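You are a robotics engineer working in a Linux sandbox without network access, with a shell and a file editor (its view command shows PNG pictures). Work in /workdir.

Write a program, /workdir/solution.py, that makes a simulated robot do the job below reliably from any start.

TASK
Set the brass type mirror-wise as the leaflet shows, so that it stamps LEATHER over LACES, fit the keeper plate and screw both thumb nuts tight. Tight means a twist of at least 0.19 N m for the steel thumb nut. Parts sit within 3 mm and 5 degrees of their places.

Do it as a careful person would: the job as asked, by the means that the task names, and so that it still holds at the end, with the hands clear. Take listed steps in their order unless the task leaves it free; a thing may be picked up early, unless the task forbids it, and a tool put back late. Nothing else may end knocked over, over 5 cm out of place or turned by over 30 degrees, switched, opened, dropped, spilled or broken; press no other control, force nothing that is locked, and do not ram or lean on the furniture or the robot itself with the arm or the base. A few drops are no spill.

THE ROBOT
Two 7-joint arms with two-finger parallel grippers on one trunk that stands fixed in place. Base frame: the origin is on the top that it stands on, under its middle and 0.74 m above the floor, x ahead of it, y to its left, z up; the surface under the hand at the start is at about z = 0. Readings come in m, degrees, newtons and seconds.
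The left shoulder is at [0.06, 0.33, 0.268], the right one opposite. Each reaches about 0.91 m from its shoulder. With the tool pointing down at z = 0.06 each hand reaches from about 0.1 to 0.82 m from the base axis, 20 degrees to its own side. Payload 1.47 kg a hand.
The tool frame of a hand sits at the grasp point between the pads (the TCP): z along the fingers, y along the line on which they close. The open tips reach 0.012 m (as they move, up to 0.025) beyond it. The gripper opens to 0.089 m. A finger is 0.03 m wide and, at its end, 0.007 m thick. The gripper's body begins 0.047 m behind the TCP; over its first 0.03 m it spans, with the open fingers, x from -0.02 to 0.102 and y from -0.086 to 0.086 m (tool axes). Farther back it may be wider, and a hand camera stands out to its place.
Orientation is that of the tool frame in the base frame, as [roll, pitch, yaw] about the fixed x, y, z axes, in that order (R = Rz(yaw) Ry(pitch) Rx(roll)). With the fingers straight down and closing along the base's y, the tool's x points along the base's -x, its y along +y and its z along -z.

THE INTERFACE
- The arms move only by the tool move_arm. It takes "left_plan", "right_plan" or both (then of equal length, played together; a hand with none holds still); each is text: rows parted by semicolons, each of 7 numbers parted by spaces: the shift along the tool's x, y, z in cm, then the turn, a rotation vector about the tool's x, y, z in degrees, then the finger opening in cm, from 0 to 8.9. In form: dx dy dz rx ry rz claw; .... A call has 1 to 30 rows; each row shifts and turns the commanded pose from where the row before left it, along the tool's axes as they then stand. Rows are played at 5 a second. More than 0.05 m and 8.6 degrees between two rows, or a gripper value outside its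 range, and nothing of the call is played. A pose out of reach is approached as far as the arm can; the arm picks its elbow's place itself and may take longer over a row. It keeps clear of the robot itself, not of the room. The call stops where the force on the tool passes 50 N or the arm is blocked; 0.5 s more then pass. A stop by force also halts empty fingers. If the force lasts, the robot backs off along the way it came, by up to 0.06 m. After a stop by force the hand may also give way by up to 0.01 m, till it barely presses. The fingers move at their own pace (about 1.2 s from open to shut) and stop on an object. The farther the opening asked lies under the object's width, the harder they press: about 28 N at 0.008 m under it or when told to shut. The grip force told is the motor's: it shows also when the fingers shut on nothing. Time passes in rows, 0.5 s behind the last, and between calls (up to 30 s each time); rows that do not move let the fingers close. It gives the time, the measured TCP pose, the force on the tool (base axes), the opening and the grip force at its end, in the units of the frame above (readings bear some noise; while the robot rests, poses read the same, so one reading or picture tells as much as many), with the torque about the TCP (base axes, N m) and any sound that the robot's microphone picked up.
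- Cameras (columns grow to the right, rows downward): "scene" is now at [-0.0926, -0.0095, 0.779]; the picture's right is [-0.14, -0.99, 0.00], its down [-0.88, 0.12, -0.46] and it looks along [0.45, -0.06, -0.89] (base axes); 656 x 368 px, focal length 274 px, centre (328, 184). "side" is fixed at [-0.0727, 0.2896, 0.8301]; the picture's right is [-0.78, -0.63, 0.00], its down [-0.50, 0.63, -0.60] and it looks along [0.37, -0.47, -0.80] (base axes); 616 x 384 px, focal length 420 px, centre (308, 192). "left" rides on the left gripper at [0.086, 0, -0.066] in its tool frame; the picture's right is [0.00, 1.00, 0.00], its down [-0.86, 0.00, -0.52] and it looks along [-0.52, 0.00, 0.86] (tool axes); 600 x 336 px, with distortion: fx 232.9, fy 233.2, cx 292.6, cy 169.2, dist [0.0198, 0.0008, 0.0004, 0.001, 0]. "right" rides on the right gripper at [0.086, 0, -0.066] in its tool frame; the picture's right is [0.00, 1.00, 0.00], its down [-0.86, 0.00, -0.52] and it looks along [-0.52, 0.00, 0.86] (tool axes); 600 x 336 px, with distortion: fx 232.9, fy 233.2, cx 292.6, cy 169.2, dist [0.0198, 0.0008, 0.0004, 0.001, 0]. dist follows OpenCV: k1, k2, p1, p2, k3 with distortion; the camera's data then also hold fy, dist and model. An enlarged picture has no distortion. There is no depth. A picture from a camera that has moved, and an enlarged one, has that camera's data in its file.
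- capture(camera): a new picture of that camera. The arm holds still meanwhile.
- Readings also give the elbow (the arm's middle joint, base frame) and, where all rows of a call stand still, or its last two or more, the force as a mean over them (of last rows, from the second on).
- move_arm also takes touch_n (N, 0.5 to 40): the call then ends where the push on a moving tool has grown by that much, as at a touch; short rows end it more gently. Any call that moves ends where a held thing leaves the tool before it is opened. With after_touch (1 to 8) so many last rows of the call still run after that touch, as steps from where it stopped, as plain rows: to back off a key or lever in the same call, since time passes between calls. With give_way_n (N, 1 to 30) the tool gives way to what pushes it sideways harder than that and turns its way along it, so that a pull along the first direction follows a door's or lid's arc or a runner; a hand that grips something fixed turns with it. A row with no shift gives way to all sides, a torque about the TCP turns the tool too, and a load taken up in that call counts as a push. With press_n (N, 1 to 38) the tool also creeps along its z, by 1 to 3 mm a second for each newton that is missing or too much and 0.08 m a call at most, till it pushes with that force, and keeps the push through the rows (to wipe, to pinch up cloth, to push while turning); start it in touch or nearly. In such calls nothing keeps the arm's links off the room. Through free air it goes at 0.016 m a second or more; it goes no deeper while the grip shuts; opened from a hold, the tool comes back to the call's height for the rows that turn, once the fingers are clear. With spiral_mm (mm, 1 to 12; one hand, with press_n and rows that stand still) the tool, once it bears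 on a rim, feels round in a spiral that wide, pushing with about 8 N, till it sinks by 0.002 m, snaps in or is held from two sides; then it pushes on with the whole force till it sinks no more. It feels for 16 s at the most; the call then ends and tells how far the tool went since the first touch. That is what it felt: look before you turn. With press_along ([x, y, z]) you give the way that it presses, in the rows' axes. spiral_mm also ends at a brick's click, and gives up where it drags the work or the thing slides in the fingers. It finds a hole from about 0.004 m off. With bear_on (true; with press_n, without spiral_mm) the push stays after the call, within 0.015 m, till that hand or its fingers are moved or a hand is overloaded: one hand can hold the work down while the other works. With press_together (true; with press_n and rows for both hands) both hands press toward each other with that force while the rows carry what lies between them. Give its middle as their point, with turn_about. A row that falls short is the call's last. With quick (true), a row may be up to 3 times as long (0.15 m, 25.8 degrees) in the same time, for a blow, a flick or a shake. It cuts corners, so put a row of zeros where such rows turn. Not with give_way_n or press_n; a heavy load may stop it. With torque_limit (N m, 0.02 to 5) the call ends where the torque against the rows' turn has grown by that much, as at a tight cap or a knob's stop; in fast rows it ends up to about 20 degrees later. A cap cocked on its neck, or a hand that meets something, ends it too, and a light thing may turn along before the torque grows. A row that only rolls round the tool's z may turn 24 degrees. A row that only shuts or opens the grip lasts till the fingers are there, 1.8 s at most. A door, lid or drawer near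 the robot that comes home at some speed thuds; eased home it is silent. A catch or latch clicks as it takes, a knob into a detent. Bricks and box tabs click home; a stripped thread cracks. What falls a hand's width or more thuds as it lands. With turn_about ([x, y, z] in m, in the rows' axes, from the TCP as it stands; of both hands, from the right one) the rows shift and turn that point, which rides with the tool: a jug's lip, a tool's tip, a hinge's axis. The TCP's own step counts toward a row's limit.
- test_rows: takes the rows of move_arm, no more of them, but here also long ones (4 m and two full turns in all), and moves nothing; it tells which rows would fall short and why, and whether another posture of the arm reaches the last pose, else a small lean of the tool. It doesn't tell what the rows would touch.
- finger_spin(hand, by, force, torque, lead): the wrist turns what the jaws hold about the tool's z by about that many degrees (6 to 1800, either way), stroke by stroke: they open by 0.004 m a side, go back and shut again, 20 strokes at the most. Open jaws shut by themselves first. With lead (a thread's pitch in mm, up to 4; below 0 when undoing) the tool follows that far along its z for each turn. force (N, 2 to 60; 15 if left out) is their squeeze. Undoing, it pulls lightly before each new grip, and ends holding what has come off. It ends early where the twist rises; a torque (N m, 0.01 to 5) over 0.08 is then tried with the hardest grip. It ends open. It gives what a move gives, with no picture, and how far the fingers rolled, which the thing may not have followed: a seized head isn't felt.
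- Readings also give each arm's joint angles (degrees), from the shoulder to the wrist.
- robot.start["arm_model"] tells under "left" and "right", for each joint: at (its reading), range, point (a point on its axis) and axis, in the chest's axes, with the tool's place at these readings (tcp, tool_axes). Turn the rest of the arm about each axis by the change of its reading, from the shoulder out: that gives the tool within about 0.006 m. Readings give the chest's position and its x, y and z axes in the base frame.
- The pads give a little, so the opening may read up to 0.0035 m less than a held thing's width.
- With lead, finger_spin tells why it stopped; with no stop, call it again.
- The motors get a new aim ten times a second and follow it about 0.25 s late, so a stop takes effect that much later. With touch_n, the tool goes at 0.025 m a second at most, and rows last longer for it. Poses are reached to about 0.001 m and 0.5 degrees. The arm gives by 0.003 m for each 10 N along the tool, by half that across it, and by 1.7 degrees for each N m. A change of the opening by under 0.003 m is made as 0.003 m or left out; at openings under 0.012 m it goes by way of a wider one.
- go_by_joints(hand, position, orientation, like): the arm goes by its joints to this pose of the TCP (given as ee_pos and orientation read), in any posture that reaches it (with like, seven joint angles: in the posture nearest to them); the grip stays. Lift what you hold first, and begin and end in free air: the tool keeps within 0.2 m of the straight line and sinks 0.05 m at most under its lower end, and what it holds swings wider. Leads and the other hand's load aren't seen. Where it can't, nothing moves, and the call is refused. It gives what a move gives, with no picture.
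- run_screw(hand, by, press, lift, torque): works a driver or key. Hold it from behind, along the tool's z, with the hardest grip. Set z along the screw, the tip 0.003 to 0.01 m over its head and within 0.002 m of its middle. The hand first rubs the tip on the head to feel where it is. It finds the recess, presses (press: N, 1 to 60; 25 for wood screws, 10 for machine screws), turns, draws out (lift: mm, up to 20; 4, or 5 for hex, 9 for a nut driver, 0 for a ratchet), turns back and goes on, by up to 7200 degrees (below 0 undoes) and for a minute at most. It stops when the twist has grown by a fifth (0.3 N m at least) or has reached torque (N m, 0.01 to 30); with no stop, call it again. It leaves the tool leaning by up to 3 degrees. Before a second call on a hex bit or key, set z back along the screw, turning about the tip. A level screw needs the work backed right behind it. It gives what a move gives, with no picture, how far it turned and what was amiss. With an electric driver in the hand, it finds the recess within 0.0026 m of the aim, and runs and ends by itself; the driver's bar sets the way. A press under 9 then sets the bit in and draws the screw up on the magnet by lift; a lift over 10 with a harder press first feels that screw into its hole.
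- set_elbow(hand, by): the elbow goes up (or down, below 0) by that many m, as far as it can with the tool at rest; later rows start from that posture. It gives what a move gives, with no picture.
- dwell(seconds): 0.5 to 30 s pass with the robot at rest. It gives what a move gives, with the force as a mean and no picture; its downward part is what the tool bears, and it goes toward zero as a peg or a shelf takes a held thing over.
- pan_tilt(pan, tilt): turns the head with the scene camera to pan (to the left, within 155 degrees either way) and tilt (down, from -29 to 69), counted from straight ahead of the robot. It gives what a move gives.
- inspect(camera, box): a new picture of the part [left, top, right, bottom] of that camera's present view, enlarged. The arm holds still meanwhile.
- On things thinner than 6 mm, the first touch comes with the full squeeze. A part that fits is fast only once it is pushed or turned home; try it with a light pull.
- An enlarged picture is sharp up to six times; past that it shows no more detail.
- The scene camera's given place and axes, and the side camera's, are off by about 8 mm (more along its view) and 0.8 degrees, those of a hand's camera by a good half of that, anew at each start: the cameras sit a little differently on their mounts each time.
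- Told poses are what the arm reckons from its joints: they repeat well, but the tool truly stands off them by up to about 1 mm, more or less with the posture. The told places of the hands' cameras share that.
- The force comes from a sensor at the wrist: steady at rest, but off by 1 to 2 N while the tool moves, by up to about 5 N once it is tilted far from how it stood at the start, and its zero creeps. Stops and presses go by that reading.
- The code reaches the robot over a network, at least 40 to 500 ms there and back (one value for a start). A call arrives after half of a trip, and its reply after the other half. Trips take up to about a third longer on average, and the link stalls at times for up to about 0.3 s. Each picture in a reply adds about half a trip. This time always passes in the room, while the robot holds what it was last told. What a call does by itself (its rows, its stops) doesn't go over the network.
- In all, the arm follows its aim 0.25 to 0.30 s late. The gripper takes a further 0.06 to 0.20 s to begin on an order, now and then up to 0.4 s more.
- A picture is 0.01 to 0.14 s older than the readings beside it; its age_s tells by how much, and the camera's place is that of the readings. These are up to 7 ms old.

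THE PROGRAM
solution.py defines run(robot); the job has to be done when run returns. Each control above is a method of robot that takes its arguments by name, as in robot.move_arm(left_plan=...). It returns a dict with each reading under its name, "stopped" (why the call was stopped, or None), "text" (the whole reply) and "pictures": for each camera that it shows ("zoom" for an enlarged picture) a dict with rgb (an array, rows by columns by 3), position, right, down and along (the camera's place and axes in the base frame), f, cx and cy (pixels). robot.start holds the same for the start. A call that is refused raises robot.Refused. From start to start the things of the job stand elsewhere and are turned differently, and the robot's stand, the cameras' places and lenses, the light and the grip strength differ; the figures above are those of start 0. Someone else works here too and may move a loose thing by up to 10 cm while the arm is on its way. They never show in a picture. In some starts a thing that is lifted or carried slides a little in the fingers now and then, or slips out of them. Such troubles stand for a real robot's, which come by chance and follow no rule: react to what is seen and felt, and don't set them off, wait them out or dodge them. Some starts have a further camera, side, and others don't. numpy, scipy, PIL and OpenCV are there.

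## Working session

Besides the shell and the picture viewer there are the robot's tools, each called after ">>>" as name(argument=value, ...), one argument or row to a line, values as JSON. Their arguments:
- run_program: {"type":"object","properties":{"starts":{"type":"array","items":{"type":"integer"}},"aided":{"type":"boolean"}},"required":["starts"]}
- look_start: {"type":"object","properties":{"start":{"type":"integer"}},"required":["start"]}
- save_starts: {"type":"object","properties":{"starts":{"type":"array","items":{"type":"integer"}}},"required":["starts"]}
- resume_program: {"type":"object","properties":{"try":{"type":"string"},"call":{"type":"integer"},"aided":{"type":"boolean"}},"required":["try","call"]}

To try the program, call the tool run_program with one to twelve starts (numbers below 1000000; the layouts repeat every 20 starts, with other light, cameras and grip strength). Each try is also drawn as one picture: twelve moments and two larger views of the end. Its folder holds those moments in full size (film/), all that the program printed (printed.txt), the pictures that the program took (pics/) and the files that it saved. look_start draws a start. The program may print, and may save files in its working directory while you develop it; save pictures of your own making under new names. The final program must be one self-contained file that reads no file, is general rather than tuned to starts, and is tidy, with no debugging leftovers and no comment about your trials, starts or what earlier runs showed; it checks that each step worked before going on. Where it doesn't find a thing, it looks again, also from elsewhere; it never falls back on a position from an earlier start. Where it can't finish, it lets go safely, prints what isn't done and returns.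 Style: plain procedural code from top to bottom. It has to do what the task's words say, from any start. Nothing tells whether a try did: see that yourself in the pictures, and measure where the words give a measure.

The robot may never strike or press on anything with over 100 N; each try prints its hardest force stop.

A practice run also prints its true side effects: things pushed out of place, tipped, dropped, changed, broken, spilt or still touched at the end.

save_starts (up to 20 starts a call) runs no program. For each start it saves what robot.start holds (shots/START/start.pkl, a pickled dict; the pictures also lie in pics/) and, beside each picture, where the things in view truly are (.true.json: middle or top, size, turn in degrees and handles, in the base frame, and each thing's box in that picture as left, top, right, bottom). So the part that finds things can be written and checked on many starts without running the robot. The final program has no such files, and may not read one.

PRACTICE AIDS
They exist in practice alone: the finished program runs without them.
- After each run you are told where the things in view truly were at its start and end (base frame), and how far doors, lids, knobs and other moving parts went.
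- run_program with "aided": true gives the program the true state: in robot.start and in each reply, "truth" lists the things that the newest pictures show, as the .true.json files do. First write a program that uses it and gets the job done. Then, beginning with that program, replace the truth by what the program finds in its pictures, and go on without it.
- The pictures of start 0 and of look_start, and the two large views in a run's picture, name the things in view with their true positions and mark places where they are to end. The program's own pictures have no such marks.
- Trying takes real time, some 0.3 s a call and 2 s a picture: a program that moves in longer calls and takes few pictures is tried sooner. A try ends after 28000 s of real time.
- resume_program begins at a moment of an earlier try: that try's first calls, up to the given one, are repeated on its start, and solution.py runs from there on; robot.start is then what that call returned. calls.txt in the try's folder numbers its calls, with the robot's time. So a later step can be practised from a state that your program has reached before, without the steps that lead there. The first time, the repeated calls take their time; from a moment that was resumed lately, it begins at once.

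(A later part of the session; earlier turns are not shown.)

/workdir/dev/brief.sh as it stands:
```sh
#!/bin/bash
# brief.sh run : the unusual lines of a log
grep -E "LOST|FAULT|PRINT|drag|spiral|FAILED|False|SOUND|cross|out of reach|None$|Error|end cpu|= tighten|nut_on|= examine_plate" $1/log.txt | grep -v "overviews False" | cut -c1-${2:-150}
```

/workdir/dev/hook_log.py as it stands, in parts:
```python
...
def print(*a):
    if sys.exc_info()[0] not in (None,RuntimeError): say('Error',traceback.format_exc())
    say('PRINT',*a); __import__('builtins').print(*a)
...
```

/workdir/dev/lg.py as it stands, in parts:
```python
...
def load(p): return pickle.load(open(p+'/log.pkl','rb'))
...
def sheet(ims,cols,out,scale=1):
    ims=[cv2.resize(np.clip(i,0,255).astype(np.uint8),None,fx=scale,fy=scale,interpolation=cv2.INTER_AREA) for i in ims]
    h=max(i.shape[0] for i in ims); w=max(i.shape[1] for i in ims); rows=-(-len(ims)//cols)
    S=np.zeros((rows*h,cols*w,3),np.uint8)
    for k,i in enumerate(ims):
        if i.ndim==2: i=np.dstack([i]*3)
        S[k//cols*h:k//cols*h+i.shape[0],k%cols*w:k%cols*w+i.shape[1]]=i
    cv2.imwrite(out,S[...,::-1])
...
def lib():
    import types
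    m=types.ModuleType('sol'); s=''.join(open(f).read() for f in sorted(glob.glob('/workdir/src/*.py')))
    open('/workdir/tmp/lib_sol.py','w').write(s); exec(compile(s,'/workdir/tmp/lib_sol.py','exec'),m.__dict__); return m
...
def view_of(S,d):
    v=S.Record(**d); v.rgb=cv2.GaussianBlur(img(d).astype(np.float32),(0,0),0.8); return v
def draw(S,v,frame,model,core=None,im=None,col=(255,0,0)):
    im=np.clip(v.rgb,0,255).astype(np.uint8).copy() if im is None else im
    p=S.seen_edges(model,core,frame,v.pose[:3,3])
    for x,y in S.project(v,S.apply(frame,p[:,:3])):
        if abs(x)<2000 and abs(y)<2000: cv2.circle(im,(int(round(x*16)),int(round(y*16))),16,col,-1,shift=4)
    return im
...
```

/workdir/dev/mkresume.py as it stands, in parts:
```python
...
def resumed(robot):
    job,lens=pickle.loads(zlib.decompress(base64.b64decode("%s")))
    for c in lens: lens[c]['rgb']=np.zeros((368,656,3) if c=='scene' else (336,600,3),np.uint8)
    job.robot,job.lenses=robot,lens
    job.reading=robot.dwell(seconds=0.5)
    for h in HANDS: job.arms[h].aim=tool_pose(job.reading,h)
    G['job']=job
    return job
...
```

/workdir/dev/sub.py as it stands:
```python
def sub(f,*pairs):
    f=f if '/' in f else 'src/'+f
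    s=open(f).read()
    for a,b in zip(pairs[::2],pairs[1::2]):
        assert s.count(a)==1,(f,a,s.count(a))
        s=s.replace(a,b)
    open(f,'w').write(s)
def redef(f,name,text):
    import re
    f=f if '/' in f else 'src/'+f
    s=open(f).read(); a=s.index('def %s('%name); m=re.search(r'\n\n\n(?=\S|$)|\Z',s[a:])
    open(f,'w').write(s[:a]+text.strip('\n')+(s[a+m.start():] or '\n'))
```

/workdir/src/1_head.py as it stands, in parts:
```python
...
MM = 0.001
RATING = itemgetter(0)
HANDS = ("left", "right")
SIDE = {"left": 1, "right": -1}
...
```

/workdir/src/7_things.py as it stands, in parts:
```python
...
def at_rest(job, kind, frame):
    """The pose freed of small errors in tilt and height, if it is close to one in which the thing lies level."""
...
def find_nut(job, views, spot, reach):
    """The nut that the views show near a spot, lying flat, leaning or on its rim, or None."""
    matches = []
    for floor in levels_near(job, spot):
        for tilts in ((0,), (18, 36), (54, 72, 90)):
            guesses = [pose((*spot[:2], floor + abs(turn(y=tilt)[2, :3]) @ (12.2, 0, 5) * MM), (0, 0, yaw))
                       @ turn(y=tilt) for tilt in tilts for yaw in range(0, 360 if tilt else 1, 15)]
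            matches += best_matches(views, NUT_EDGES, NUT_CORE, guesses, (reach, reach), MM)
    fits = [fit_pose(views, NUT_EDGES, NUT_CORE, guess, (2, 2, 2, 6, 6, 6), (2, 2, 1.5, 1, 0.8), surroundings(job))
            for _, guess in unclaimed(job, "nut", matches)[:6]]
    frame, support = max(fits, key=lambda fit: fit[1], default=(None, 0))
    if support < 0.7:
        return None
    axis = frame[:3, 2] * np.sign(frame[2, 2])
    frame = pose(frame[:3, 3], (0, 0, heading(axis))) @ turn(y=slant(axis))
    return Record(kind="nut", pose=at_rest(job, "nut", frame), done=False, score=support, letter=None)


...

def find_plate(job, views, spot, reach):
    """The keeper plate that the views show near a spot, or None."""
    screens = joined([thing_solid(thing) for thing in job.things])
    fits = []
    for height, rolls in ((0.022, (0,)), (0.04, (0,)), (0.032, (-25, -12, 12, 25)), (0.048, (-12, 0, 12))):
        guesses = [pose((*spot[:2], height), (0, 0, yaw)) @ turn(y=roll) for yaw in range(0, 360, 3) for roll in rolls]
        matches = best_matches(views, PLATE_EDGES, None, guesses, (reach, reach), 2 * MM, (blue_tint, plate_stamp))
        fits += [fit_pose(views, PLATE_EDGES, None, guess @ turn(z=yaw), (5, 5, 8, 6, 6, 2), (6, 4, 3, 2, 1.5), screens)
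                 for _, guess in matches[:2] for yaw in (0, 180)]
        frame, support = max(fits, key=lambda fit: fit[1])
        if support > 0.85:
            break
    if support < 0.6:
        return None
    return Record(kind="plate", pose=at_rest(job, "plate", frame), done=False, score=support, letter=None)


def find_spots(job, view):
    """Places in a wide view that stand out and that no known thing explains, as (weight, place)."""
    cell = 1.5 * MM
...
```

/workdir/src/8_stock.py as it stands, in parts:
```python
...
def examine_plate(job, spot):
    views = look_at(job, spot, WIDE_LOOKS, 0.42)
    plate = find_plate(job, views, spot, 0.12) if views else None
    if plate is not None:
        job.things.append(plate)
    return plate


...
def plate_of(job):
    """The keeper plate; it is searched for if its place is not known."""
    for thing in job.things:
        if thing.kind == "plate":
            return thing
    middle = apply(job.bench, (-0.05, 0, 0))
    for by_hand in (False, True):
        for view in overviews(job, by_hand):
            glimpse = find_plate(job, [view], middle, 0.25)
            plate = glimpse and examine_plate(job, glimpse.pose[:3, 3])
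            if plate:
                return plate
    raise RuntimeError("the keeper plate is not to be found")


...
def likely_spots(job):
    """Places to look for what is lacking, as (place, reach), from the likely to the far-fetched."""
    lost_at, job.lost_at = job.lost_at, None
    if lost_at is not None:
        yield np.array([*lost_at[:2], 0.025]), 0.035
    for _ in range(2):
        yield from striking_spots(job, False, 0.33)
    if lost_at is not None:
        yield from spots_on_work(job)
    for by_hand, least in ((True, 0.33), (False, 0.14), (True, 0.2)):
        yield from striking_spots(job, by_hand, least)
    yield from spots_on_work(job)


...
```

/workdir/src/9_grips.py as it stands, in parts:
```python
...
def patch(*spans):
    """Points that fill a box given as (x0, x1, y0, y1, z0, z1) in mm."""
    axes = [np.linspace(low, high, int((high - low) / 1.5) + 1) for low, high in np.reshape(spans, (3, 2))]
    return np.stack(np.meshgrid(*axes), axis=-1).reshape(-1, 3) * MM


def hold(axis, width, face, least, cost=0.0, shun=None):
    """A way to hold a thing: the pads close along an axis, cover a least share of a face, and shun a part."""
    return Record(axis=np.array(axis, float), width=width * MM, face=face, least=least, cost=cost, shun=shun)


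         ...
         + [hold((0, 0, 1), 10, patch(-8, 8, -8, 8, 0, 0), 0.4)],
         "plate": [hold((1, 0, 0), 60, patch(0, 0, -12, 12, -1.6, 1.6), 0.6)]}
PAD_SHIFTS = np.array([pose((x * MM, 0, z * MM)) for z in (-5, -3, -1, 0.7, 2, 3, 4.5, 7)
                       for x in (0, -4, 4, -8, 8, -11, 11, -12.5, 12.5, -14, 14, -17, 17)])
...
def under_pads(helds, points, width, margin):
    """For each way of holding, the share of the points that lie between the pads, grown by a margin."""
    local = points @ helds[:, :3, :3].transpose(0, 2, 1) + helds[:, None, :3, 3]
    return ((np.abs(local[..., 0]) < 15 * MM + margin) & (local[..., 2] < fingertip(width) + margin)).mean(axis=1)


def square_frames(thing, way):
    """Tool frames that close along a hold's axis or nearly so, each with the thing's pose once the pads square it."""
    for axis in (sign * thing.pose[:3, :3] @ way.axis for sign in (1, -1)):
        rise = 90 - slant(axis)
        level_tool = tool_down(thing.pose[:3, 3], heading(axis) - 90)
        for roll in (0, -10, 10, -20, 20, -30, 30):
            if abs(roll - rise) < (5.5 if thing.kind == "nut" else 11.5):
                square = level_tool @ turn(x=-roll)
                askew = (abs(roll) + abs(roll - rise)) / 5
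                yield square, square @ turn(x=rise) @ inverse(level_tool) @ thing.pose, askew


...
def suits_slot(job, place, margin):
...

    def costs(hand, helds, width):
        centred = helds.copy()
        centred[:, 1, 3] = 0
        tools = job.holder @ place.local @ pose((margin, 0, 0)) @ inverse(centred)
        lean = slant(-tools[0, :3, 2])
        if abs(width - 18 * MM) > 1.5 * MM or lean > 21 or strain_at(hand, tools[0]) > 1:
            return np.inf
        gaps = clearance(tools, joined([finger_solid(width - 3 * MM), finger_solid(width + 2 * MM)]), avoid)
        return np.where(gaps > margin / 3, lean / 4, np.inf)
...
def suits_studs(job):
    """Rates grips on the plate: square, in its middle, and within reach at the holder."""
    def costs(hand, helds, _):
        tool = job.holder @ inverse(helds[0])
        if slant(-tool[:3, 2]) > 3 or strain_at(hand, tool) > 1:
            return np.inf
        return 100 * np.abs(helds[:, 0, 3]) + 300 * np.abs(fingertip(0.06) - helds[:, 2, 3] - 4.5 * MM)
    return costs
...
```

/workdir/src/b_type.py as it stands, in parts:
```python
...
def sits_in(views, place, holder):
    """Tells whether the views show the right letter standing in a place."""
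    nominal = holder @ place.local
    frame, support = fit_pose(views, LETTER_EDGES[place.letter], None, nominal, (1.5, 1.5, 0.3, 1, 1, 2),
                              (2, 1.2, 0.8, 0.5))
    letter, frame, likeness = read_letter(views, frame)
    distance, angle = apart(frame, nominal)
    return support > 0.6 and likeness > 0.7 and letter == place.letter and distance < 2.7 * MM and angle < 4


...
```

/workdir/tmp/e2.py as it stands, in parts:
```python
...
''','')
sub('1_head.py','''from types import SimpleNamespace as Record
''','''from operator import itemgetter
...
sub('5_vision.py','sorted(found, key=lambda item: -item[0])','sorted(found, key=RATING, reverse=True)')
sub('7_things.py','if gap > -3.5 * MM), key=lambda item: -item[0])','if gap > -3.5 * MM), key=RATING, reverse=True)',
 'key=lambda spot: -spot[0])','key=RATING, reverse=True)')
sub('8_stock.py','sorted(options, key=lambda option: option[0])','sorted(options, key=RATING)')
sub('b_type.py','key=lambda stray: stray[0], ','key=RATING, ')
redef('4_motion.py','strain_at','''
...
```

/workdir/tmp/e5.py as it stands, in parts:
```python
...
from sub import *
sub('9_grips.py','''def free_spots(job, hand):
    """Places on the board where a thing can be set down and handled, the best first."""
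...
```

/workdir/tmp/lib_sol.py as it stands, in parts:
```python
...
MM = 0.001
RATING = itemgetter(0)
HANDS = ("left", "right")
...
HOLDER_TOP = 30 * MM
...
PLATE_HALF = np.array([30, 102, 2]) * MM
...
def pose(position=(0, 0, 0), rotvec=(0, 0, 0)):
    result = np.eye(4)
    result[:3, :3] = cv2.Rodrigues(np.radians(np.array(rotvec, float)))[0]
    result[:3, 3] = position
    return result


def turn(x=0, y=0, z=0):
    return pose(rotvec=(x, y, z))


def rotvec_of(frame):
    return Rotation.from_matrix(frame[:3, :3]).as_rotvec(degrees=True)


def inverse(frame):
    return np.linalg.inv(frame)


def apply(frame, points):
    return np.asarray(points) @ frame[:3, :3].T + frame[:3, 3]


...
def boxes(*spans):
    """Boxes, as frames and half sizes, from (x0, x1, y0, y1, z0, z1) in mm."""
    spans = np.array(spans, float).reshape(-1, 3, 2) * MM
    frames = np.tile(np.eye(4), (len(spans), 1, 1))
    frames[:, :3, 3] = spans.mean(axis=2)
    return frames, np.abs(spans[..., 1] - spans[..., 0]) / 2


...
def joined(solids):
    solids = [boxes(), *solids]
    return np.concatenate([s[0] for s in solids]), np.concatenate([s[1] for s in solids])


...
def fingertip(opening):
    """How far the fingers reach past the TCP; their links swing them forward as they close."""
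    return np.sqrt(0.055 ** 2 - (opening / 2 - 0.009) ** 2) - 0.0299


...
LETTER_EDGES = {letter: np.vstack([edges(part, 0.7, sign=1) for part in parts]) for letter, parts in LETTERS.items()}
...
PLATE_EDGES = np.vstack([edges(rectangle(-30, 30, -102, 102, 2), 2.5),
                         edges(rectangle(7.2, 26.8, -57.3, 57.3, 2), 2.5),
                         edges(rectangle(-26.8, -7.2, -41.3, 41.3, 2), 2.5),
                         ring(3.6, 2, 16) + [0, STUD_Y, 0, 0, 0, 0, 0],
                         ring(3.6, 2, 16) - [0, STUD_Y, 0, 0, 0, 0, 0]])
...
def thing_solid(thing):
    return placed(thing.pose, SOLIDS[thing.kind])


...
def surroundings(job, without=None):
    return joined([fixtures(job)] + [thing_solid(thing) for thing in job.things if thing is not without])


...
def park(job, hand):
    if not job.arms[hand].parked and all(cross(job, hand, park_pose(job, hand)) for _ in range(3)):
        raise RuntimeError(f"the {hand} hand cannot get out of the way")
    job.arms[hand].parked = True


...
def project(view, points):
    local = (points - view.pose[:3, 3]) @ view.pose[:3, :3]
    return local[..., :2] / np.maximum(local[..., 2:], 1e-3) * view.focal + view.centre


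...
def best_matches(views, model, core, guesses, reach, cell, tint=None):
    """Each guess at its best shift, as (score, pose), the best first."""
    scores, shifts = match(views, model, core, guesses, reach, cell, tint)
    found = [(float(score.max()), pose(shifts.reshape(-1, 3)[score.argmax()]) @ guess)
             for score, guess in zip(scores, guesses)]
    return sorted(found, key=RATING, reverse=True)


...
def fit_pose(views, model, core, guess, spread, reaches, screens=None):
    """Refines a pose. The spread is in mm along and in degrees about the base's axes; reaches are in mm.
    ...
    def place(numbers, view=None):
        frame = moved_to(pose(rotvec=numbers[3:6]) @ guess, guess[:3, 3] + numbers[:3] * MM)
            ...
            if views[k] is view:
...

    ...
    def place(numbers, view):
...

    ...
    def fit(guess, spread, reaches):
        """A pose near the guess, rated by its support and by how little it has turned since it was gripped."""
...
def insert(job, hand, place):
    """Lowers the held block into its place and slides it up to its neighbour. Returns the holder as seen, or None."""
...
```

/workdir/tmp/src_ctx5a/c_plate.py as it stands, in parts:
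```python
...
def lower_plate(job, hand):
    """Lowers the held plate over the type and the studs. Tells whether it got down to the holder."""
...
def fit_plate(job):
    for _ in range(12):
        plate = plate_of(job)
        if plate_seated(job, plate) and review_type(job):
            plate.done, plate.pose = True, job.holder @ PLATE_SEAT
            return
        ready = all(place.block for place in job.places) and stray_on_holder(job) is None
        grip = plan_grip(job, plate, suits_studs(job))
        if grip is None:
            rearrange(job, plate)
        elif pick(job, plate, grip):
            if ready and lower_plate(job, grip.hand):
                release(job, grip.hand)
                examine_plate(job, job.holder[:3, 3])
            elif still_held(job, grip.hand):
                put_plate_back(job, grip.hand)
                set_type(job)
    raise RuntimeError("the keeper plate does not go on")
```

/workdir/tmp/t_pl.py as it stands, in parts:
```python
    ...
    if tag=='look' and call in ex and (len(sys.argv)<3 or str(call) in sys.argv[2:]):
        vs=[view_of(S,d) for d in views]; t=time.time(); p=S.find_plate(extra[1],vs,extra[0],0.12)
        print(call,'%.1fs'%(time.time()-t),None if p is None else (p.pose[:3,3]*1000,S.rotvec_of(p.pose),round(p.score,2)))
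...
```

View /workdir/tmp/m.png

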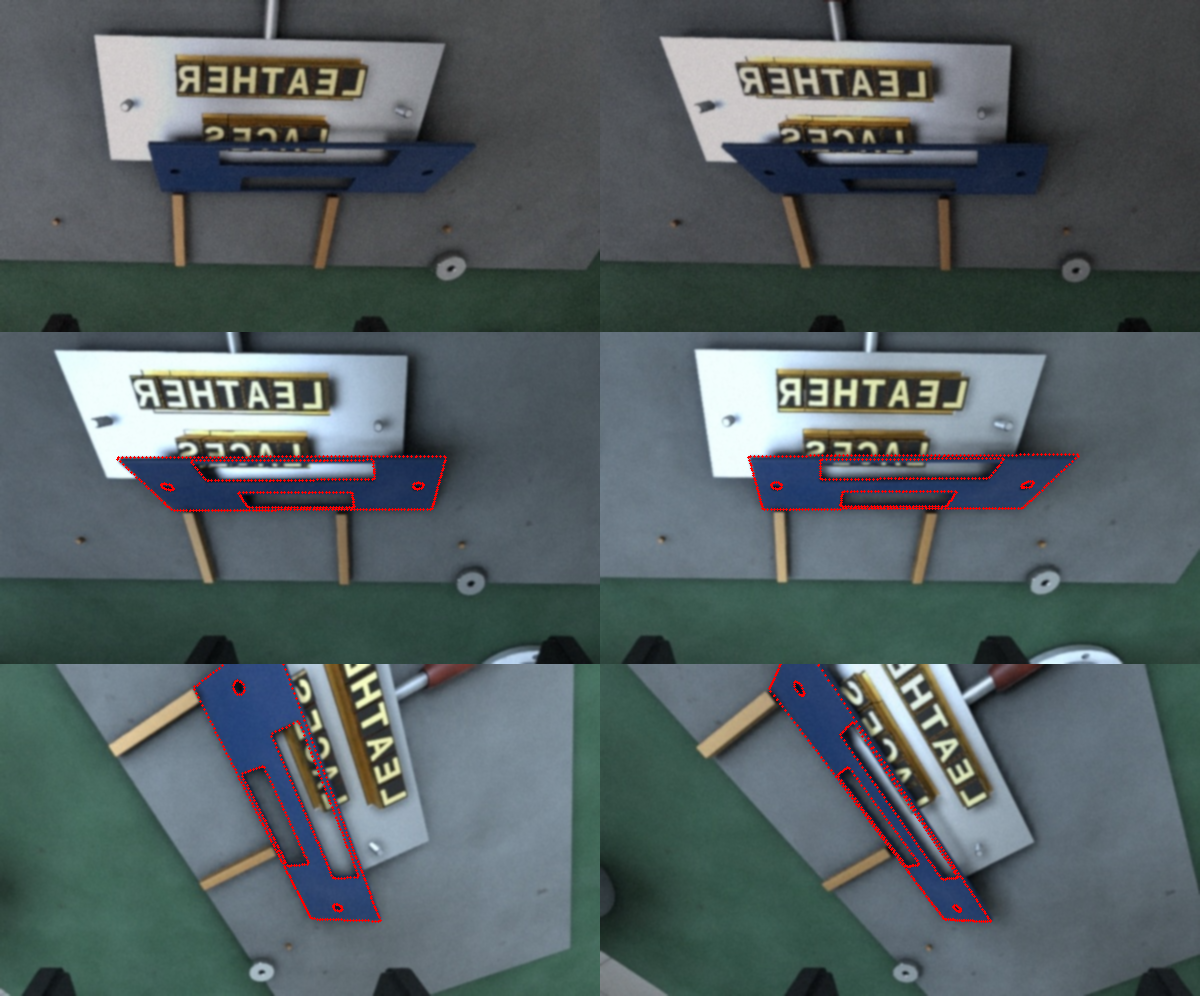

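```bash
cd /workdir && for r in runs/01[1-9]* runs/023*; do [ -f $r/log.txt ] && { echo "== $r picks $(grep -c '= pick True' $r/log.txt)"; grep -B3 -A3 "left the tool" $r/log.txt | grep -A4 -B4 "held thing left" | grep -v FAULT | cut -c1-150 | head -24; }; done 2>/dev/null | head -120
```

```text
== runs/011_start0 picks 25
 816.2 c432       move right {'touch_n': 6} err [0.3 0.2 0.1] F [0.4 0.1 0.1] w26.4 
 819.6 c434   = pick True w18.0
 819.6 c434   insert right
 821.3 c435       move right {} err [ 72.4 103.1  27.5] F [ 0.3 -0.3  0. ] w9.2 stopped in row 5 (right hand): the held thing left the tool; the comma
 821.3 c435   = insert False
 821.3 c435   overviews False
 838.2 c443     move left {} err [-28.8   6.3  52.3] F [ 0.6 -0.1  0.7] w88.4 out of reach
--
1028.1 c549       move right {'touch_n': 6} err [-0.6  0.4 -0.7] F [0.8 0.1 0.2] w27.2 
1031.5 c551   = pick True w18.0
1031.5 c551   insert right
1033.6 c552       move right {} err [  20.3 -116.8   26.3] F [0.3 0.2 0.1] w10.0 stopped in row 7 (right hand): the held thing left the tool; the comm
1033.6 c552   = insert False
1033.6 c552   overviews False
1048.8 c561   = examine [ 339.9 -224.4] -> block None [ 349.1 -224.5   22. ] tilt90 yaw-73.5 s1.22
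--
1290.2 c697   sits True S [-1.3 -1.   0.1] [ 0.2  0.2 -0.3]
1290.2 c697 pick plate None [199.  -34.5  23.5] tilt1 yaw-0.4 s0.95 | left w60 open69 tilt0 cost0.4 held [ 0.  -0.  16.4]
1299.6 c703     move left {'touch_n': 6} err [0.1 0.2 0.8] F [ 0.4 -0.5  0.8] w68.4 
1303.4 c705     move left {} err [0.4 0.1 0.5] F [ 0.4 -0.5  0.4] w52.0 stopped in row 4 (left hand): the held thing left the tool; the commanded pose
1303.4 c705 = pick False w52.0
1303.4 c705 overviews False
1319.2 c712 = examine_plate plate None [198.3 -34.3  23.5] tilt1 yaw-0.6 s0.96
== runs/012_start4 picks 3
== runs/014_start1 picks 18
1009.2 c629 set_letter letter 1 of LACES
1009.2 c629   pick block L [ 360.5 -133.5   26.2] tilt0 yaw82.9 s1.00 | left w18 open27 tilt0 cost2.3 held [ 0.   0.  30.1]
1027.0 c639   = pick True w18.2
1030.9 c641   = cross stopped (left hand): the held thing left the tool; the commanded pose is now the measured one
1030.9 c641   = insert FAILED
1030.9 c641   overviews False
1063.0 c663   = examine [309.3 -56.8] -> block None [302.1 -53.   22. ] tilt90 yaw165.7 s1.13
--
1346.9 c775       = examine [ 305.8 -115.3] -> block A [ 303.8 -114.7   26.2] tilt0 yaw-134.4 s0.98
1346.9 c775   rearrange block None [302.1 -53.   22. ] tilt90 yaw165.7 s1.13
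1346.9 c775     pick block A [ 303.8 -114.7   26.2] tilt0 yaw-134.4 s0.98 | left w16 open25 tilt0 cost0.4 held [ 0.  -0.  18.1]
1393.9 c785         move left {} err [ 0.4 -0.1  0.4] F [ 0.  -0.3 -0.1] w7.3 stopped in row 4 (left hand): the held thing left the tool; the commande
1393.9 c785     = pick False w7.3
1393.9 c785   overviews False
1429.9 c809   = examine [ 310.  -143.8] -> block None [ 301.1 -148.9   22. ] tilt90 yaw-59.4 s1.17
== runs/014_start4 picks 31
== runs/014_start7 picks 37
== runs/015_start1 picks 2
== runs/015_start4 picks 2
== runs/016_start4 picks 1
== runs/017_start4 picks 19
== runs/018_start4 picks 2
== runs/019_start101 picks 23
== runs/019_start107 picks 26
1608.3 c984 work_on letter 2 of LACES
1608.3 c984   pick block A [ 387.  -218.3   26.2] tilt0 yaw-112.4 s1.19 | right w18 open27 tilt0 cost1.5 held [11.   0.  24.4]
1628.3 c996   = pick True w17.9
1631.1 c998   = cross stopped (right hand): the held thing left the tool; the commanded pose is now the measured one
1631.1 c998   LOST block [ 352.6 -128.4   90.6]
1631.1 c998   = insert FAILED
1631.1 c998   put_down right
== runs/019_start109 picks 16
== runs/023_start23 picks 37
 390.1 c304 work_on letter 1 of LEATHER
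 390.1 c304   pick block L [ 414.1 -133.7   26.2] tilt0 yaw-90.2 s1.14 | left w18 open27 tilt0 cost0.2 held [-0.  -0.  23.1]
 407.1 c315       move left {'touch_n': 10} err [ 0.1 -0.2  1.4] F [ 0.6  0.7 -0.6] w18.1 
 408.5 c316       move left {} err [-0.  -0.7  1.1] F [0.  0.5 0.2] w8.9 stopped in row 3 (left hand): the held thing left the tool; the commanded pos
 408.5 c316     LOST block [ 414.4 -133.9   66.7]
 408.5 c316   = pick False w8.9
 418.9 c326 = examine [ 414.4 -133.9] -> block None [ 425.1 -142.7   22. ] tilt90 yaw-41.1 s1.19
--
== runs/023_start35 picks 25
== runs/023_start36 picks 12
--
1028.1 c592 PRINT Stopped, as row 1 steps farther than a row can; nothing moved. Not done: setting the type, fitting the keeper plate, tightening the 
1028.1 c592 put_down left
1035.1 c596   in hand True shift [ 0.1 -0.1 -0. ] rot [-0.   0.2  0.1] sup 0.72 TRUE-EST [ 1.1 -0.3  0.4]
1039.5 c598     move left {'touch_n': 4} err [-0.2 -0.2 12.4] F [0.2 0.9 0.5] w7.5 stopped in row 8 (left hand): the held thing left the tool; the com
1058.2 c610   = examine [459.  234.6] -> block None [456.7 232.5  24.5] tilt101 yaw-23.9 s1.28
1065.2 c613 end cpu 150 elbow -0.38
```

```bash
cd /workdir && sed -n '/c1173/,/c1226/p' runs/023_start35/log.txt | cut -c1-170 | head -14; cat > tmp/t_pl2.py <<'EOF'
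import sys,re,time; sys.path.insert(0,'dev')
from lg import *
S=lib(); np.set_printoptions(precision=1,suppress=True,linewidth=200)
both=np.vstack([S.PLATE_EDGES,S.PLATE_EDGES[:-32]*[1,1,-1,1,1,1,1]])
core=S.boxes((-30,-26.8,-102,102,-2,2),(26.8,30,-102,102,-2,2),(-7.2,7.2,-102,102,-2,2),(0,30,57.3,102,-2,2),(0,30,-102,-57.3,-2,2),(-30,0,41.3,102,-2,2),(-30,0,-102,-41.3,-2,2))
def run(r,guess,lo,hi):
    L,_=load(r)
    ex={int(m[1]):m[2] for m in re.finditer(r' c(\d+) *= examine_plate (.*)',open(r+'/log.txt').read())}
    for tag,call,views,extra in L:
        if tag=='look' and call in ex and lo<=call<=hi and views:
            vs=[view_of(S,d) for d in views]; J=extra[1]; sc=S.joined([S.thing_solid(t) for t in J.things]); o=[]
            for m,c in((S.PLATE_EDGES,None),(both,core)):
                f,s=S.fit_pose(vs,m,c,guess,(5,5,8,6,6,2),(4,3,2,1.5),sc); o.append('%s %s %.2f'%((f-guess)[:3,3]*1000,S.rotvec_of(f),s))
            print(call,' | '.join(o))
run('runs/023_start35',S.pose((.309,-.108,.034),(0,-37,0)),1250,1500)
run('runs/023_start35',S.pose((.250,-.070,.024),(0,0,-1)),0,200)
run('runs/019_start109',S.pose((.250,.015,.024),(0,0,0)),0,200)
run('runs/019_start109',S.pose((.351,.015,.032),(0,0,0)),700,800)
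run('runs/023_start36',S.pose((.250,-.035,.024),(0,0,0)),0,200)
EOF
python3 tmp/t_pl2.py
```

```text
1789.5 c1173= examine_plate plate None [311.9 -99.5  35. ] tilt36 yaw0.6 s0.62
1789.5 c1173pick plate None [311.9 -99.5  35. ] tilt36 yaw0.6 s0.62 | left w60 open69 tilt30 cost10.5 held [ 0.   0.  20.2]
1832.2 c1194  = examine_plate plate None [310.6 -99.3  32.2] tilt36 yaw0.5 s0.72
1832.2 c1194= pick False w88.7
1832.2 c1194rearrange plate None [310.6 -99.3  32.2] tilt36 yaw0.5 s0.72
1832.2 c1194  drag plate None [310.6 -99.3  32.2] tilt36 yaw0.5 s0.72
1856.6 c1198      move left {'touch_n': 3} err [ 0.8 -0.3 13.1] F [-0.4  0.   1. ] w0.0 TOUCH
1861.4 c1199      move left {'press_n': 4} err [-0.1 -0.4 -0.2] F [0.1 1.2 3.9] w0.0 
1870.2 c1207    = examine_plate None
1870.2 c1207overviews False
1918.3 c1226= examine_plate None
1251 [ 1.   0.2 -0.3] [  0.1 -38.5  -0.1] 0.86 | [ 1.   0.2 -0.4] [  0.1 -38.6  -0.1] 0.76
1273 [ 1.   0.1 -0.5] [  0.1 -38.6  -0.1] 0.87 | [ 0.9  0.2 -0.6] [  0.1 -38.6  -0.1] 0.76
1284 [ 0.8  0.2 -0.6] [  0.1 -38.3  -0. ] 0.84 | [ 0.7  0.3 -0.7] [  0.1 -38.5  -0.1] 0.80
1297 [ 1.2  0.2 -0.3] [  0.1 -38.5   0.1] 0.89 | [ 1.2  0.2 -0.4] [  0.1 -38.6   0.1] 0.82
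1318 [ 0.7 -0.2 -0.4] [ -0.  -38.3   0.2] 0.80 | [ 0.5  0.  -1.4] [  0.2 -38.3   0.2] 0.74
1332 [ 0.7 -0.2 -0.8] [  0.1 -38.3   0.2] 0.80 | [ 0.3 -0.2 -1.4] [  0.2 -38.6   0.2] 0.78
1346 [ 0.5 -0.4 -0.6] [ -0.  -38.4   0.3] 0.85 | [ 0.3 -0.4 -0.7] [ -0.1 -38.5   0.4] 0.75
1370 [ 1.2  0.  -0.5] [  0.1 -38.5   0.2] 0.90 | [ 1.1 -0.  -0.6] [  0.2 -38.5   0.1] 0.82
1386 [ 1.3 -0.2 -0.7] [  0.2 -38.4   0.2] 0.84 | [ 1.2 -0.1 -0.8] [  0.1 -38.7   0.3] 0.80
1399 [ 1.6 -0.2 -0.1] [  0.3 -38.5   0.2] 0.87 | [ 1.5 -0.2 -0.3] [  0.3 -38.5   0.2] 0.79
1420 [ 1.1 -0.7 -0.1] [  0.1 -38.3   0.4] 0.79 | [ 0.9 -0.5 -1. ] [  0.2 -38.4   0.5] 0.73
90 [ 0.3 -0.7 -0.9] [-0.3 -0.9 -0.4] 0.96 | [ 0.3 -0.7 -1. ] [-0.2 -1.  -0.4] 0.76
88 [-0.3  0.2 -0.7] [ 0.  -1.8  0. ] 0.88 | [-0.4  0.2 -0.8] [-0.1 -1.6  0.1] 0.72
723 [ 0.3 -0.   0.3] [ 0.2 -0.1  0.2] 0.94 | [ 0.3 -0.1  0. ] [ 0.1 -0.1  0.2] 0.95
89 [-1.4 -0.2 -0.7] [-0.2 -2.   0.2] 0.92 | [-1.6 -0.1 -0.7] [-0.2 -1.3  0.2] 0.75
```

```bash
cd /workdir && cat > tmp/e6.py <<'EOF'
import sys; sys.path.insert(0,'dev')
from sub import *
redef('7_things.py','find_plate','''
def find_plate(job, views, spot, reach):
    """The keeper plate that the views show near a spot, lying level or leaning, or None."""
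    screens = joined([thing_solid(thing) for thing in job.things])
    fits = []
    for height, rolls in ((0.022, (0,)), (0.04, (0,)), (0.033, (-38, -25, -12, 12, 25, 38)), (0.048, (-12, 0, 12))):
        guesses = [pose((*spot[:2], height), (0, 0, yaw)) @ turn(y=roll) for yaw in range(0, 360, 3) for roll in rolls]
        matches = best_matches(views, PLATE_EDGES, None, guesses, (reach, reach), 2 * MM, (blue_tint, plate_stamp))
        for frame in (guess @ turn(z=yaw) for _, guess in matches[:2] for yaw in (0, 180)):
            for reaches in ((6, 4, 3), (4, 3, 2, 1.5)):
                frame, support = fit_pose(views, PLATE_EDGES, None, frame, (5, 5, 8, 6, 6, 2), reaches, screens)
            fits.append((support, frame))
        support, frame = max(fits, key=RATING)
        if support > 0.85:
            break
    if support < 0.6:
        return None
    return Record(kind="plate", pose=at_rest(job, "plate", frame), done=False, score=support, letter=None)
''')
sub('9_grips.py','''         "plate": [hold((1, 0, 0), 60, patch(0, 0, -12, 12, -1.6, 1.6), 0.6)]}
''','''         "plate": [hold((1, 0, 0), 60, patch(0, 0, -12, 12, -1.6, 1.6), 0.6),  # by its edges
                   hold((1, 0, 0), 14.4, patch(0, 0, -12, 12, -1.6, 1.6), 0.6, 4)]}  # by the bar between its windows
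''','''        for roll in (0, -10, 10, -20, 20, -30, 30):
''','''        for roll in (rise * (abs(rise) > 4),) if thing.kind == "plate" else (0, -10, 10, -20, 20, -30, 30):
''','''    def costs(hand, helds, _):
''','''    def costs(hand, helds, width):
''','fingertip(0.06)','fingertip(width)')
sub('c_plate.py','''            if ready and lower_plate(job, grip.hand):''','''            if ready and grip.width > PLATE_HALF[0] and lower_plate(job, grip.hand):''')
sub('8_stock.py','''    middle = apply(job.bench, (-0.05, 0, 0))
''','''    lost_at, job.lost_at = job.lost_at, None
    if lost_at is not None and examine_plate(job, np.array([*lost_at[:2], HOLDER_TOP])):
        return plate_of(job)
    middle = apply(job.bench, (-0.05, 0, 0))
''')
EOF
python3 tmp/e6.py; python3 tmp/t_pl.py runs/023_start35 90 1148 1154 1173 1207 1226; cat > tmp/body.py <<'EOF'
def run(robot):
    job=resumed(robot)
    for h in HANDS: job.arms[h].setbacks=[]
    job.things=[t for t in job.things if t.kind!='plate']
    fit_plate(job)
    for hand in HANDS: park(job,hand)
EOF
python3 dev/mkresume.py runs/023_start35 1148 tmp/body.py
```

```text
90 1.6s (array([250.3, -70.7,  23.1]), array([-0.3, -0.9, -0.4]), 0.96)
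1148 16.6s (array([ 309.8, -100.1,   33.6]), array([  0.1, -38.6,   0.4]), 0.85)
1154 16.4s (array([ 309.8, -100.2,   33.7]), array([  0.1, -38.6,   0.4]), 0.84)
1173 12.0s (array([310.4, -99.6,  33.8]), array([  0.3, -38.8,   0.2]), 0.87)
1207 16.5s None
1226 16.8s (array([ 309.3, -108.6,   33.5]), array([  0.1, -38.4,   0. ]), 0.84)
snapshot look 1148
```

>>> resume_program(
  try="023_start35",
  call=1148,
  aided=true,
)

```text
start 35: the program ran to its end; ended at 1949 s after 131 calls; force stops 0; side effects: none; picture: runs/024_start35/film.png
truly, at the start (base frame, m): type holder middle [0.389, -0.071, 0.029], turned -91.0 degrees; letter l block middle [0.481, -0.28, 0.026], turned -144.0 degrees; letter e block middle [0.537, -0.162, 0.012], turned -159.0 degrees; letter a block middle [0.358, -0.31, 0.026], turned -10.0 degrees; letter t block middle [0.269, 0.087, 0.026], turned 177.0 degrees; letter h block middle [0.53, -0.048, 0.011], turned 115.0 degrees; letter e block middle [0.451, 0.119, 0.026], turned -20.0 degrees; letter r block middle [0.426, -0.201, 0.026], turned 87.0 degrees; letter l block middle [0.271, 0.164, 0.026], turned 127.0 degrees; letter a block middle [0.464, -0.216, 0.026], turned -4.0 degrees; letter c block middle [0.409, 0.086, 0.026], turned -110.0 degrees; letter e block middle [0.448, -0.327, 0.026], turned -5.0 degrees; letter s block middle [0.497, 0.133, 0.026], turned 72.0 degrees; blue keeper plate middle [0.25, -0.07, 0.024], turned -91.0 degrees; steel thumb nut middle [0.344, 0.136, 0.019], turned 128.0 degrees; steel thumb nut middle [0.218, -0.241, 0.019], turned -117.0 degrees
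truly, at the end (base frame, m): type holder middle [0.389, -0.071, 0.029], turned -91.0 degrees; letter l block middle [0.367, -0.12, 0.034], turned -91.0 degrees; letter e block middle [0.333, -0.054, 0.034], turned -91.0 degrees; letter a block middle [0.333, -0.086, 0.034], turned -91.0 degrees; letter t block middle [0.367, -0.072, 0.034], turned -91.0 degrees; letter h block middle [0.367, -0.056, 0.034], turned -91.0 degrees; letter e block middle [0.367, -0.104, 0.034], turned -91.0 degrees; letter r block middle [0.368, -0.023, 0.034], turned -91.0 degrees; letter l block middle [0.333, -0.102, 0.034], turned -91.0 degrees; letter a block middle [0.367, -0.088, 0.034], turned -91.0 degrees; letter c block middle [0.333, -0.07, 0.034], turned -91.0 degrees; letter e block middle [0.368, -0.04, 0.034], turned -91.0 degrees; letter s block middle [0.334, -0.038, 0.034], turned -91.0 degrees; blue keeper plate middle [0.35, -0.07, 0.032], turned -91.0 degrees; steel thumb nut middle [0.344, 0.136, 0.019], turned 128.0 degrees; steel thumb nut middle [0.218, -0.241, 0.019], turned -117.0 degrees
```

```bash
cd /workdir && grep -v "sits True" runs/024_start35/log.txt | head -50 | cut -c1-180; dev/brief.sh runs/023_start23 | tail -60
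```

```text
1712.4 c7   = examine_plate plate None [ 311.5 -100.1   35.1] tilt36 yaw0.5 s0.60
1712.4 c7   rearrange plate None [ 311.5 -100.1   35.1] tilt36 yaw0.5 s0.60
1712.4 c7     drag plate None [ 311.5 -100.1   35.1] tilt36 yaw0.5 s0.60
1752.3 c11        move left {'touch_n': 3} err [ 0.4  0.5 10.3] F [ 0.1 -0.5  0.6] w0.0 TOUCH
1757.1 c12        move left {'press_n': 4} err [ 0.2  0.1 -0.2] F [-0.3  1.7  4.3] w0.0 
1766.8 c21      = examine_plate plate None [ 309.1 -108.6   33.5] tilt38 yaw0.0 s0.82
1766.8 c21  pick plate None [ 309.1 -108.6   33.5] tilt38 yaw0.0 s0.82 | left w14 open20 tilt38 cost16.0 held [-0.  -0.  24.4]
1801.7 c31      move left {'touch_n': 10} err [-1.1  0.   0.6] F [ 0.  -0.7 -0.8] w14.5 
1803.0 c32  = pick True w14.5
1812.4 c34    move left {'touch_n': 5} err [ 0.1 -0.5 10.7] F [-0.1 -0.7 -0.8] w14.5 TOUCH
1815.4 c36  overviews False
1840.1 c55  = examine_plate plate None [251.3 -71.2  22.8] tilt0 yaw-0.0 s1.00
1840.1 c55  review_type 
1850.8 c62    = track_holder [-0.  0.  0.] [-0.  0. -0.]
1860.9 c71  = review_type True
1860.9 c71  pick plate None [251.3 -71.2  22.8] tilt0 yaw-0.0 s1.00 | left w60 open69 tilt0 cost0.3 held [ 0.   0.  16.4]
1878.2 c81      move left {'touch_n': 10} err [ 0.6 -0.3 -0.7] F [-0.2 -0.3 -0.7] w60.0 
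1879.6 c82  = pick True w60.0
1879.6 c82  lower_plate left
1881.6 c84    in hand True shift [-0.6 -0.6 -0. ] rot [ 0.1 -0.3  0.1] sup 0.63 TRUE-EST [-0.   0.6  0.7]
1881.6 c85    = sight_holder [-0.3  0.3  0. ] [-0.  0. -0.] sup 0.99 TRUE-EST [-0.5  1.  -1. ]
1892.5 c90      move left {'touch_n': 7} err [ 0.6 -0.1 11.5] F [-0.5 -0.1  0.4] w60.0 TOUCH
1899.9 c91      move left {'press_n': 6, 'spiral_mm': 3} err [-0.2  2.1 -8.8] F [ 0.1 -0.9  0.4] w60.0 stopped in row 3 (left hand): it sank and bears again, or is held from two si
1899.9 c91  = lower_plate True
1911.0 c101 = examine_plate plate None [350.  -71.3  32. ] tilt0 yaw-0.5 s0.91
1911.0 c101 review_type 
1919.0 c107   = track_holder [-0.  0.  0.] [-0.  0. -0.]
1929.0 c116   sits False L None like 0.00 sup 1.00 [-0.7 -0.4  0. ] [ 0.  -0.  -0.1]
1929.0 c116   sits False L T like 0.86 sup 0.48 [ 1.1 -0.3 -0.2] [  0.1  -0.5 179.9]
1940.4 c125 = review_type True
1949.2 c131 end cpu 62 elbow -0.25
 454.0 c349   = cross it left the tool
 454.0 c349   LOST block [369.3 -34.8  63.9]
 454.0 c349   = insert FAILED
 599.5 c453   = insert FAILED
 661.5 c497     move right {'press_n': 6, 'spiral_mm': 3} err [ 1.3  0.  -8.5] F [-0.2 -0.9  0.8] w18.1 stopped in row 3 (right hand): it sank and bea
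 693.0 c520   FAULT drop block u 0.95 [11.6 -0.8 85. ]
 696.7 c523   = cross it left the tool
 696.7 c523   LOST block [357.7   2.   91.9]
 696.7 c523   = insert FAILED
 704.7 c532   = examine [357.7   2. ] -> None
 822.6 c622   FAULT drop block u 0.33 [  10.4 -124.4   85. ]
 826.5 c625   = cross it left the tool
 826.5 c625   LOST block [ 353.5 -121.1   92.6]
 826.5 c625   = insert FAILED
 852.3 c651     sits False L None like 0.00 sup 1.00 [-0.2 -0.7  0. ] [ 0.1 -0.  -0. ]
 919.2 c703   FAULT drop block u 0.90 [18.2 23.9 85. ]
 923.4 c706   = cross it left the tool
 923.4 c706   LOST block [364.6  27.1  92.1]
 923.4 c706   = insert FAILED
1002.5 c747     FAULT drop block u 1.00 [-25.7 155.2  44.9]
1006.5 c750     = cross it left the tool
1006.5 c750     LOST block [317.  170.   55.4]
1042.2 c774       FAULT drop block u 0.35 [160.7 -81.5  85. ]
1046.4 c777       = cross it left the tool
1046.4 c777       LOST block [493.5 -63.3  93.8]
1056.4 c786 = examine [493.5 -63.3] -> None
1237.8 c892       FAULT drop block u 0.96 [  46.  -195.6   85. ]
1242.0 c895       = cross it left the tool
1242.0 c895       LOST block [ 387.5 -203.2   94. ]
1422.5 c1019    move right {'press_n': 6, 'spiral_mm': 3} err [-0.2 -4.  -8. ] F [ 0.8 -0.5  0.3] w18.1 stopped in row 3 (right hand): it sank and bea
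1465.6 c1049    move right {'press_n': 6, 'spiral_mm': 3} err [ 1.6 -0.9 -8.1] F [ 0.6 -0.2  0.9] w18.1 stopped in row 3 (right hand): it sank and bea
1574.3 c1115    move left {'press_n': 6, 'spiral_mm': 3} err [-0.4  0.5 -7.8] F [0.9 2.5 5.3] w18.1 
1580.2 c1121  sits False L T like 0.52 sup 0.47 [-0.4 -1.6 -0. ] [   0.     0.2 -179.8]
1597.5 c1137    sits False R None like 0.00 sup 1.00 [-0.2 -0.2  0.1] [-0.  -0.1 -0.2]
1597.5 c1137    sits False L T like 0.72 sup 0.49 [-0.6 -0.3 -0.2] [   0.1    0.2 -179.5]
1606.8 c1146    sits False R None like 0.00 sup 0.00 [0. 0. 0.] [ 0.  0. -0.]
1606.8 c1146    sits False L T like 0.71 sup 0.50 [-0.5 -0.3 -0.2] [   0.1    0.2 -179.6]
1615.7 c1155    sits False L None like 0.00 sup 0.67 [-1.  -0.5 -0. ] [-0.  -0.1  0.3]
1615.7 c1155  = review_type False
1633.7 c1169  = pick False w88.4
2034.2 c1464  sits False R None like 0.00 sup 0.95 [-0.1 -0.4 -0. ] [ 0.1 -0.  -0.2]
2044.2 c1473  sits False R None like 0.00 sup 0.00 [0. 0. 0.] [-0. -0.  0.]
2072.0 c1495  FAULT drop plate u 0.86 [-36.7 -24.3  52.8]
2076.2 c1498  = cross it left the tool
2076.2 c1498  LOST plate [306.7  -8.6  66.9]
2076.2 c1498= lower_plate False
2098.6 c1518= examine_plate plate None [307.7 -10.1  37.6] tilt32 yaw-0.1 s0.97
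2146.3 c1547= examine_plate plate None [344.3  13.3  32. ] tilt0 yaw-1.9 s0.92
2164.4 c1562  sits False L None like 0.00 sup 1.00 [-0.4  0.1  0. ] [-0.  -0.  -0.1]
2207.7 c1592    move left {'press_n': 6, 'spiral_mm': 3} err [ 0.9 -2.5 -3.8] F [ 1.7 -2.6  0.6] w24.8 stopped in row 3 (left hand): it sank and bears
2445.1 c1617= tighten tight
2454.7 c1626= nut_on_stud nut None [340.8 -73.2  38.8] tilt1 yaw-0.0 s0.89
2476.5 c1640    FAULT drop nut u 0.92 [ 65.7 275.7  85. ]
2480.3 c1643    = cross it left the tool
2480.3 c1643    LOST nut [417.2 286.8  89.3]
2491.2 c1653= nut_on_stud None
2753.7 c1710= tighten tight
2762.2 c1719= nut_on_stud nut None [347.  103.1  38.8] tilt1 yaw0.0 s0.89
2762.2 c1719PRINT The type is set, the keeper plate is on and both thumb nuts are tight.
2770.7 c1725end cpu 250 elbow -0.43
```

```bash
cd /workdir && cat > tmp/t_sits.py <<'EOF'
import sys,re,time; sys.path.insert(0,'dev')
from lg import *
S=lib(); np.set_printoptions(precision=1,suppress=True,linewidth=200)
ims=[]
for r,c in (('023_start23',1121),('023_start23',1137),('023_start23',1155),('024_start35',116)):
    L,_=load('runs/'+r)
    for tag,call,views,extra in L:
        if call!=c: continue
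        J=[x for x in extra if hasattr(x,'arms')][0]; vs=[view_of(S,d) for d in views]
        holder,_=S.fit_pose(vs,S.HOLDER_OUTLINE,None,J.arms[vs[0].hand].holder,(1,1,.01,.01,.01,.3),(2,1.2,.8),S.surroundings(J))
        nominal=holder@J.places[7].local
        for dx,dy in ((0,0),(1,0),(-1,0),(0,1),(0,-1),(2,0),(-2,0)):
            f,s=S.fit_pose(vs,S.LETTER_EDGES['L'],None,nominal@S.pose((dx*1e-3,dy*1e-3,0)),(1.5,1.5,.3,1,1,2),(2,1.2,.8,.5))
            print(c,dx,dy,(S.inverse(nominal)@f)[:3,3]*1000,'%.2f'%s,end=' | ')
        print()
        v=vs[len(vs)//2]; im=draw(S,v,nominal,S.LETTER_EDGES['L']); p=S.project(v,S.apply(nominal,(0,0,.012))).astype(int); p=np.clip(p,[90,70],[510,266])
        ims.append(cv2.resize(im[p[1]-70:p[1]+70,p[0]-90:p[0]+90],None,fx=2,fy=2))
sheet(ims,4,'tmp/m.png',.9)
EOF
python3 tmp/t_sits.py
```

```text
1121 0 0 [-0.4 -1.7 -0. ] 0.47 | 1121 1 0 [-0.3 -1.7 -0. ] 0.47 | 1121 -1 0 [-0.4 -1.7  0. ] 0.47 | 1121 0 1 [-0.4  1.1 -0. ] 0.24 | 1121 0 -1 [-0.4 -1.7 -0. ] 0.47 | 1121 2 0 [ 2.  -1.6  0. ] 0.00 | 1121 -2 0 [-0.5 -1.7  0.1] 0.47 | 
1137 0 0 [-0.6 -0.3 -0.2] 0.49 | 1137 1 0 [ 1.1 -0.3 -0.1] 0.23 | 1137 -1 0 [-0.6 -0.3 -0.1] 0.49 | 1137 0 1 [-0.6 -0.3 -0.2] 0.49 | 1137 0 -1 [-0.6 -0.3 -0.2] 0.49 | 1137 2 0 [ 1.2 -0.3 -0.1] 0.24 | 1137 -2 0 [-0.7 -0.3 -0.1] 0.48 | 
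1155 0 0 [-1.  -0.5 -0. ] 0.67 | 1155 1 0 [ 1.  -0.4  0. ] 0.00 | 1155 -1 0 [-1.1 -0.4  0. ] 0.67 | 1155 0 1 [-1.  -0.4 -0. ] 0.67 | 1155 0 -1 [-1.  -0.5 -0. ] 0.67 | 1155 2 0 [ 2.  0. -0.] 0.00 | 1155 -2 0 [-1.1 -0.4  0. ] 0.67 | 
116 0 0 [ 1.1 -0.3 -0.2] 0.48 | 116 1 0 [ 1.1 -0.3 -0.2] 0.48 | 116 -1 0 [-1.8 -0.3 -0.1] 0.89 | 116 0 1 [ 1.1 -0.2 -0.2] 0.49 | 116 0 -1 [ 1.1 -0.3 -0.2] 0.49 | 116 2 0 [ 1.2 -0.3 -0.2] 0.47 | 116 -2 0 [-1.8 -0.3 -0.1] 0.88 | 
```

View /workdir/tmp/m.png

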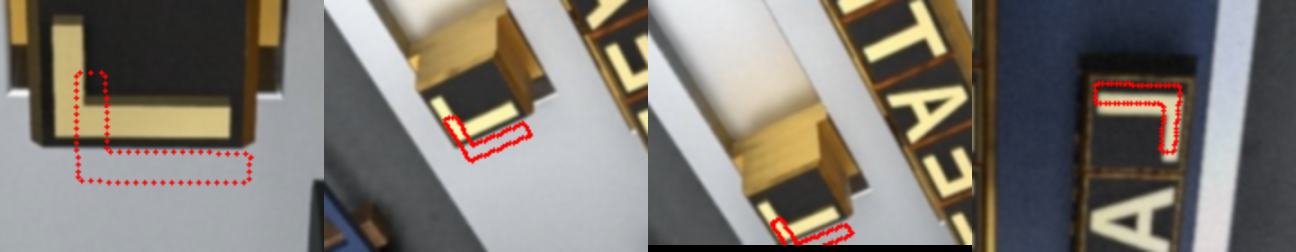

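```bash
cd /workdir && cat > tmp/e7.py <<'EOF'
import sys; sys.path.insert(0,'dev')
from sub import *
sub('b_type.py','''    frame, support = fit_pose(views, LETTER_EDGES[place.letter], None, nominal, (1.5, 1.5, 0.3, 1, 1, 2),
                              (2, 1.2, 0.8, 0.5))
''','''    fits = [fit_pose(views, LETTER_EDGES[place.letter], None, nominal @ pose((-slack, 0, 0)), (1.5, 1.5, 0.3, 1, 1, 2),
                     (2, 1.2, 0.8, 0.5)) for slack in (0, 1.6 * MM)]
    frame, support = max(fits, key=SUPPORT)
''')
sub('1_head.py','''RATING = itemgetter(0)
''','''RATING, SUPPORT = itemgetter(0), itemgetter(1)  # of a rated option, and of a fitted pose
''')
sub('7_things.py','''            fits.append((support, frame))
        support, frame = max(fits, key=RATING)
''','''            fits.append((frame, support))
        frame = max(fits, key=SUPPORT)[0] @ pose((0, 0, -2 * MM))  # the edges of its two faces are easily mixed up
        fits += [fit_pose(views, PLATE_EDGES, None, frame @ turn(y=roll), (3, 3, 3, 3, 3, 2), (2, 2, 1.5), screens)
                 for roll in (-3, 0, 3)]
        frame, support = max(fits, key=SUPPORT)
''')
import glob
for f in glob.glob('src/*.py'):
    s=open(f).read(); open(f,'w').write(s.replace('key=lambda fit: fit[1]','key=SUPPORT'))
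EOF
python3 tmp/e7.py; python3 tmp/t_pl.py runs/024_start35; python3 tmp/t_pl.py runs/023_start35 90 1207;  sed -n '/c1095/,/c1121/p' runs/023_start23/log.txt | cut -c1-170; grep -n "c1[01][0-9][0-9] .*letter 1 of LACES" -A14 runs/023_start23/log.txt | head -16 | cut -c1-170
```

```text
7 18.2s (array([ 311.5, -100.1,   35.2]), array([  0. , -36.4,   0.5]), 0.61)
21 18.1s (array([ 309.1, -108.6,   33.5]), array([  0. , -38.4,  -0. ]), 0.82)
55 2.0s (array([251.2, -71.2,  22.7]), array([-0.3, -0.3, -0. ]), 0.99)
101 2.0s (array([350. , -71.3,  32. ]), array([-0. ,  0. , -0.5]), 0.89)
90 1.8s (array([250.3, -70.7,  23.1]), array([-0.3, -0.9, -0.4]), 0.96)
1207 18.3s None
```

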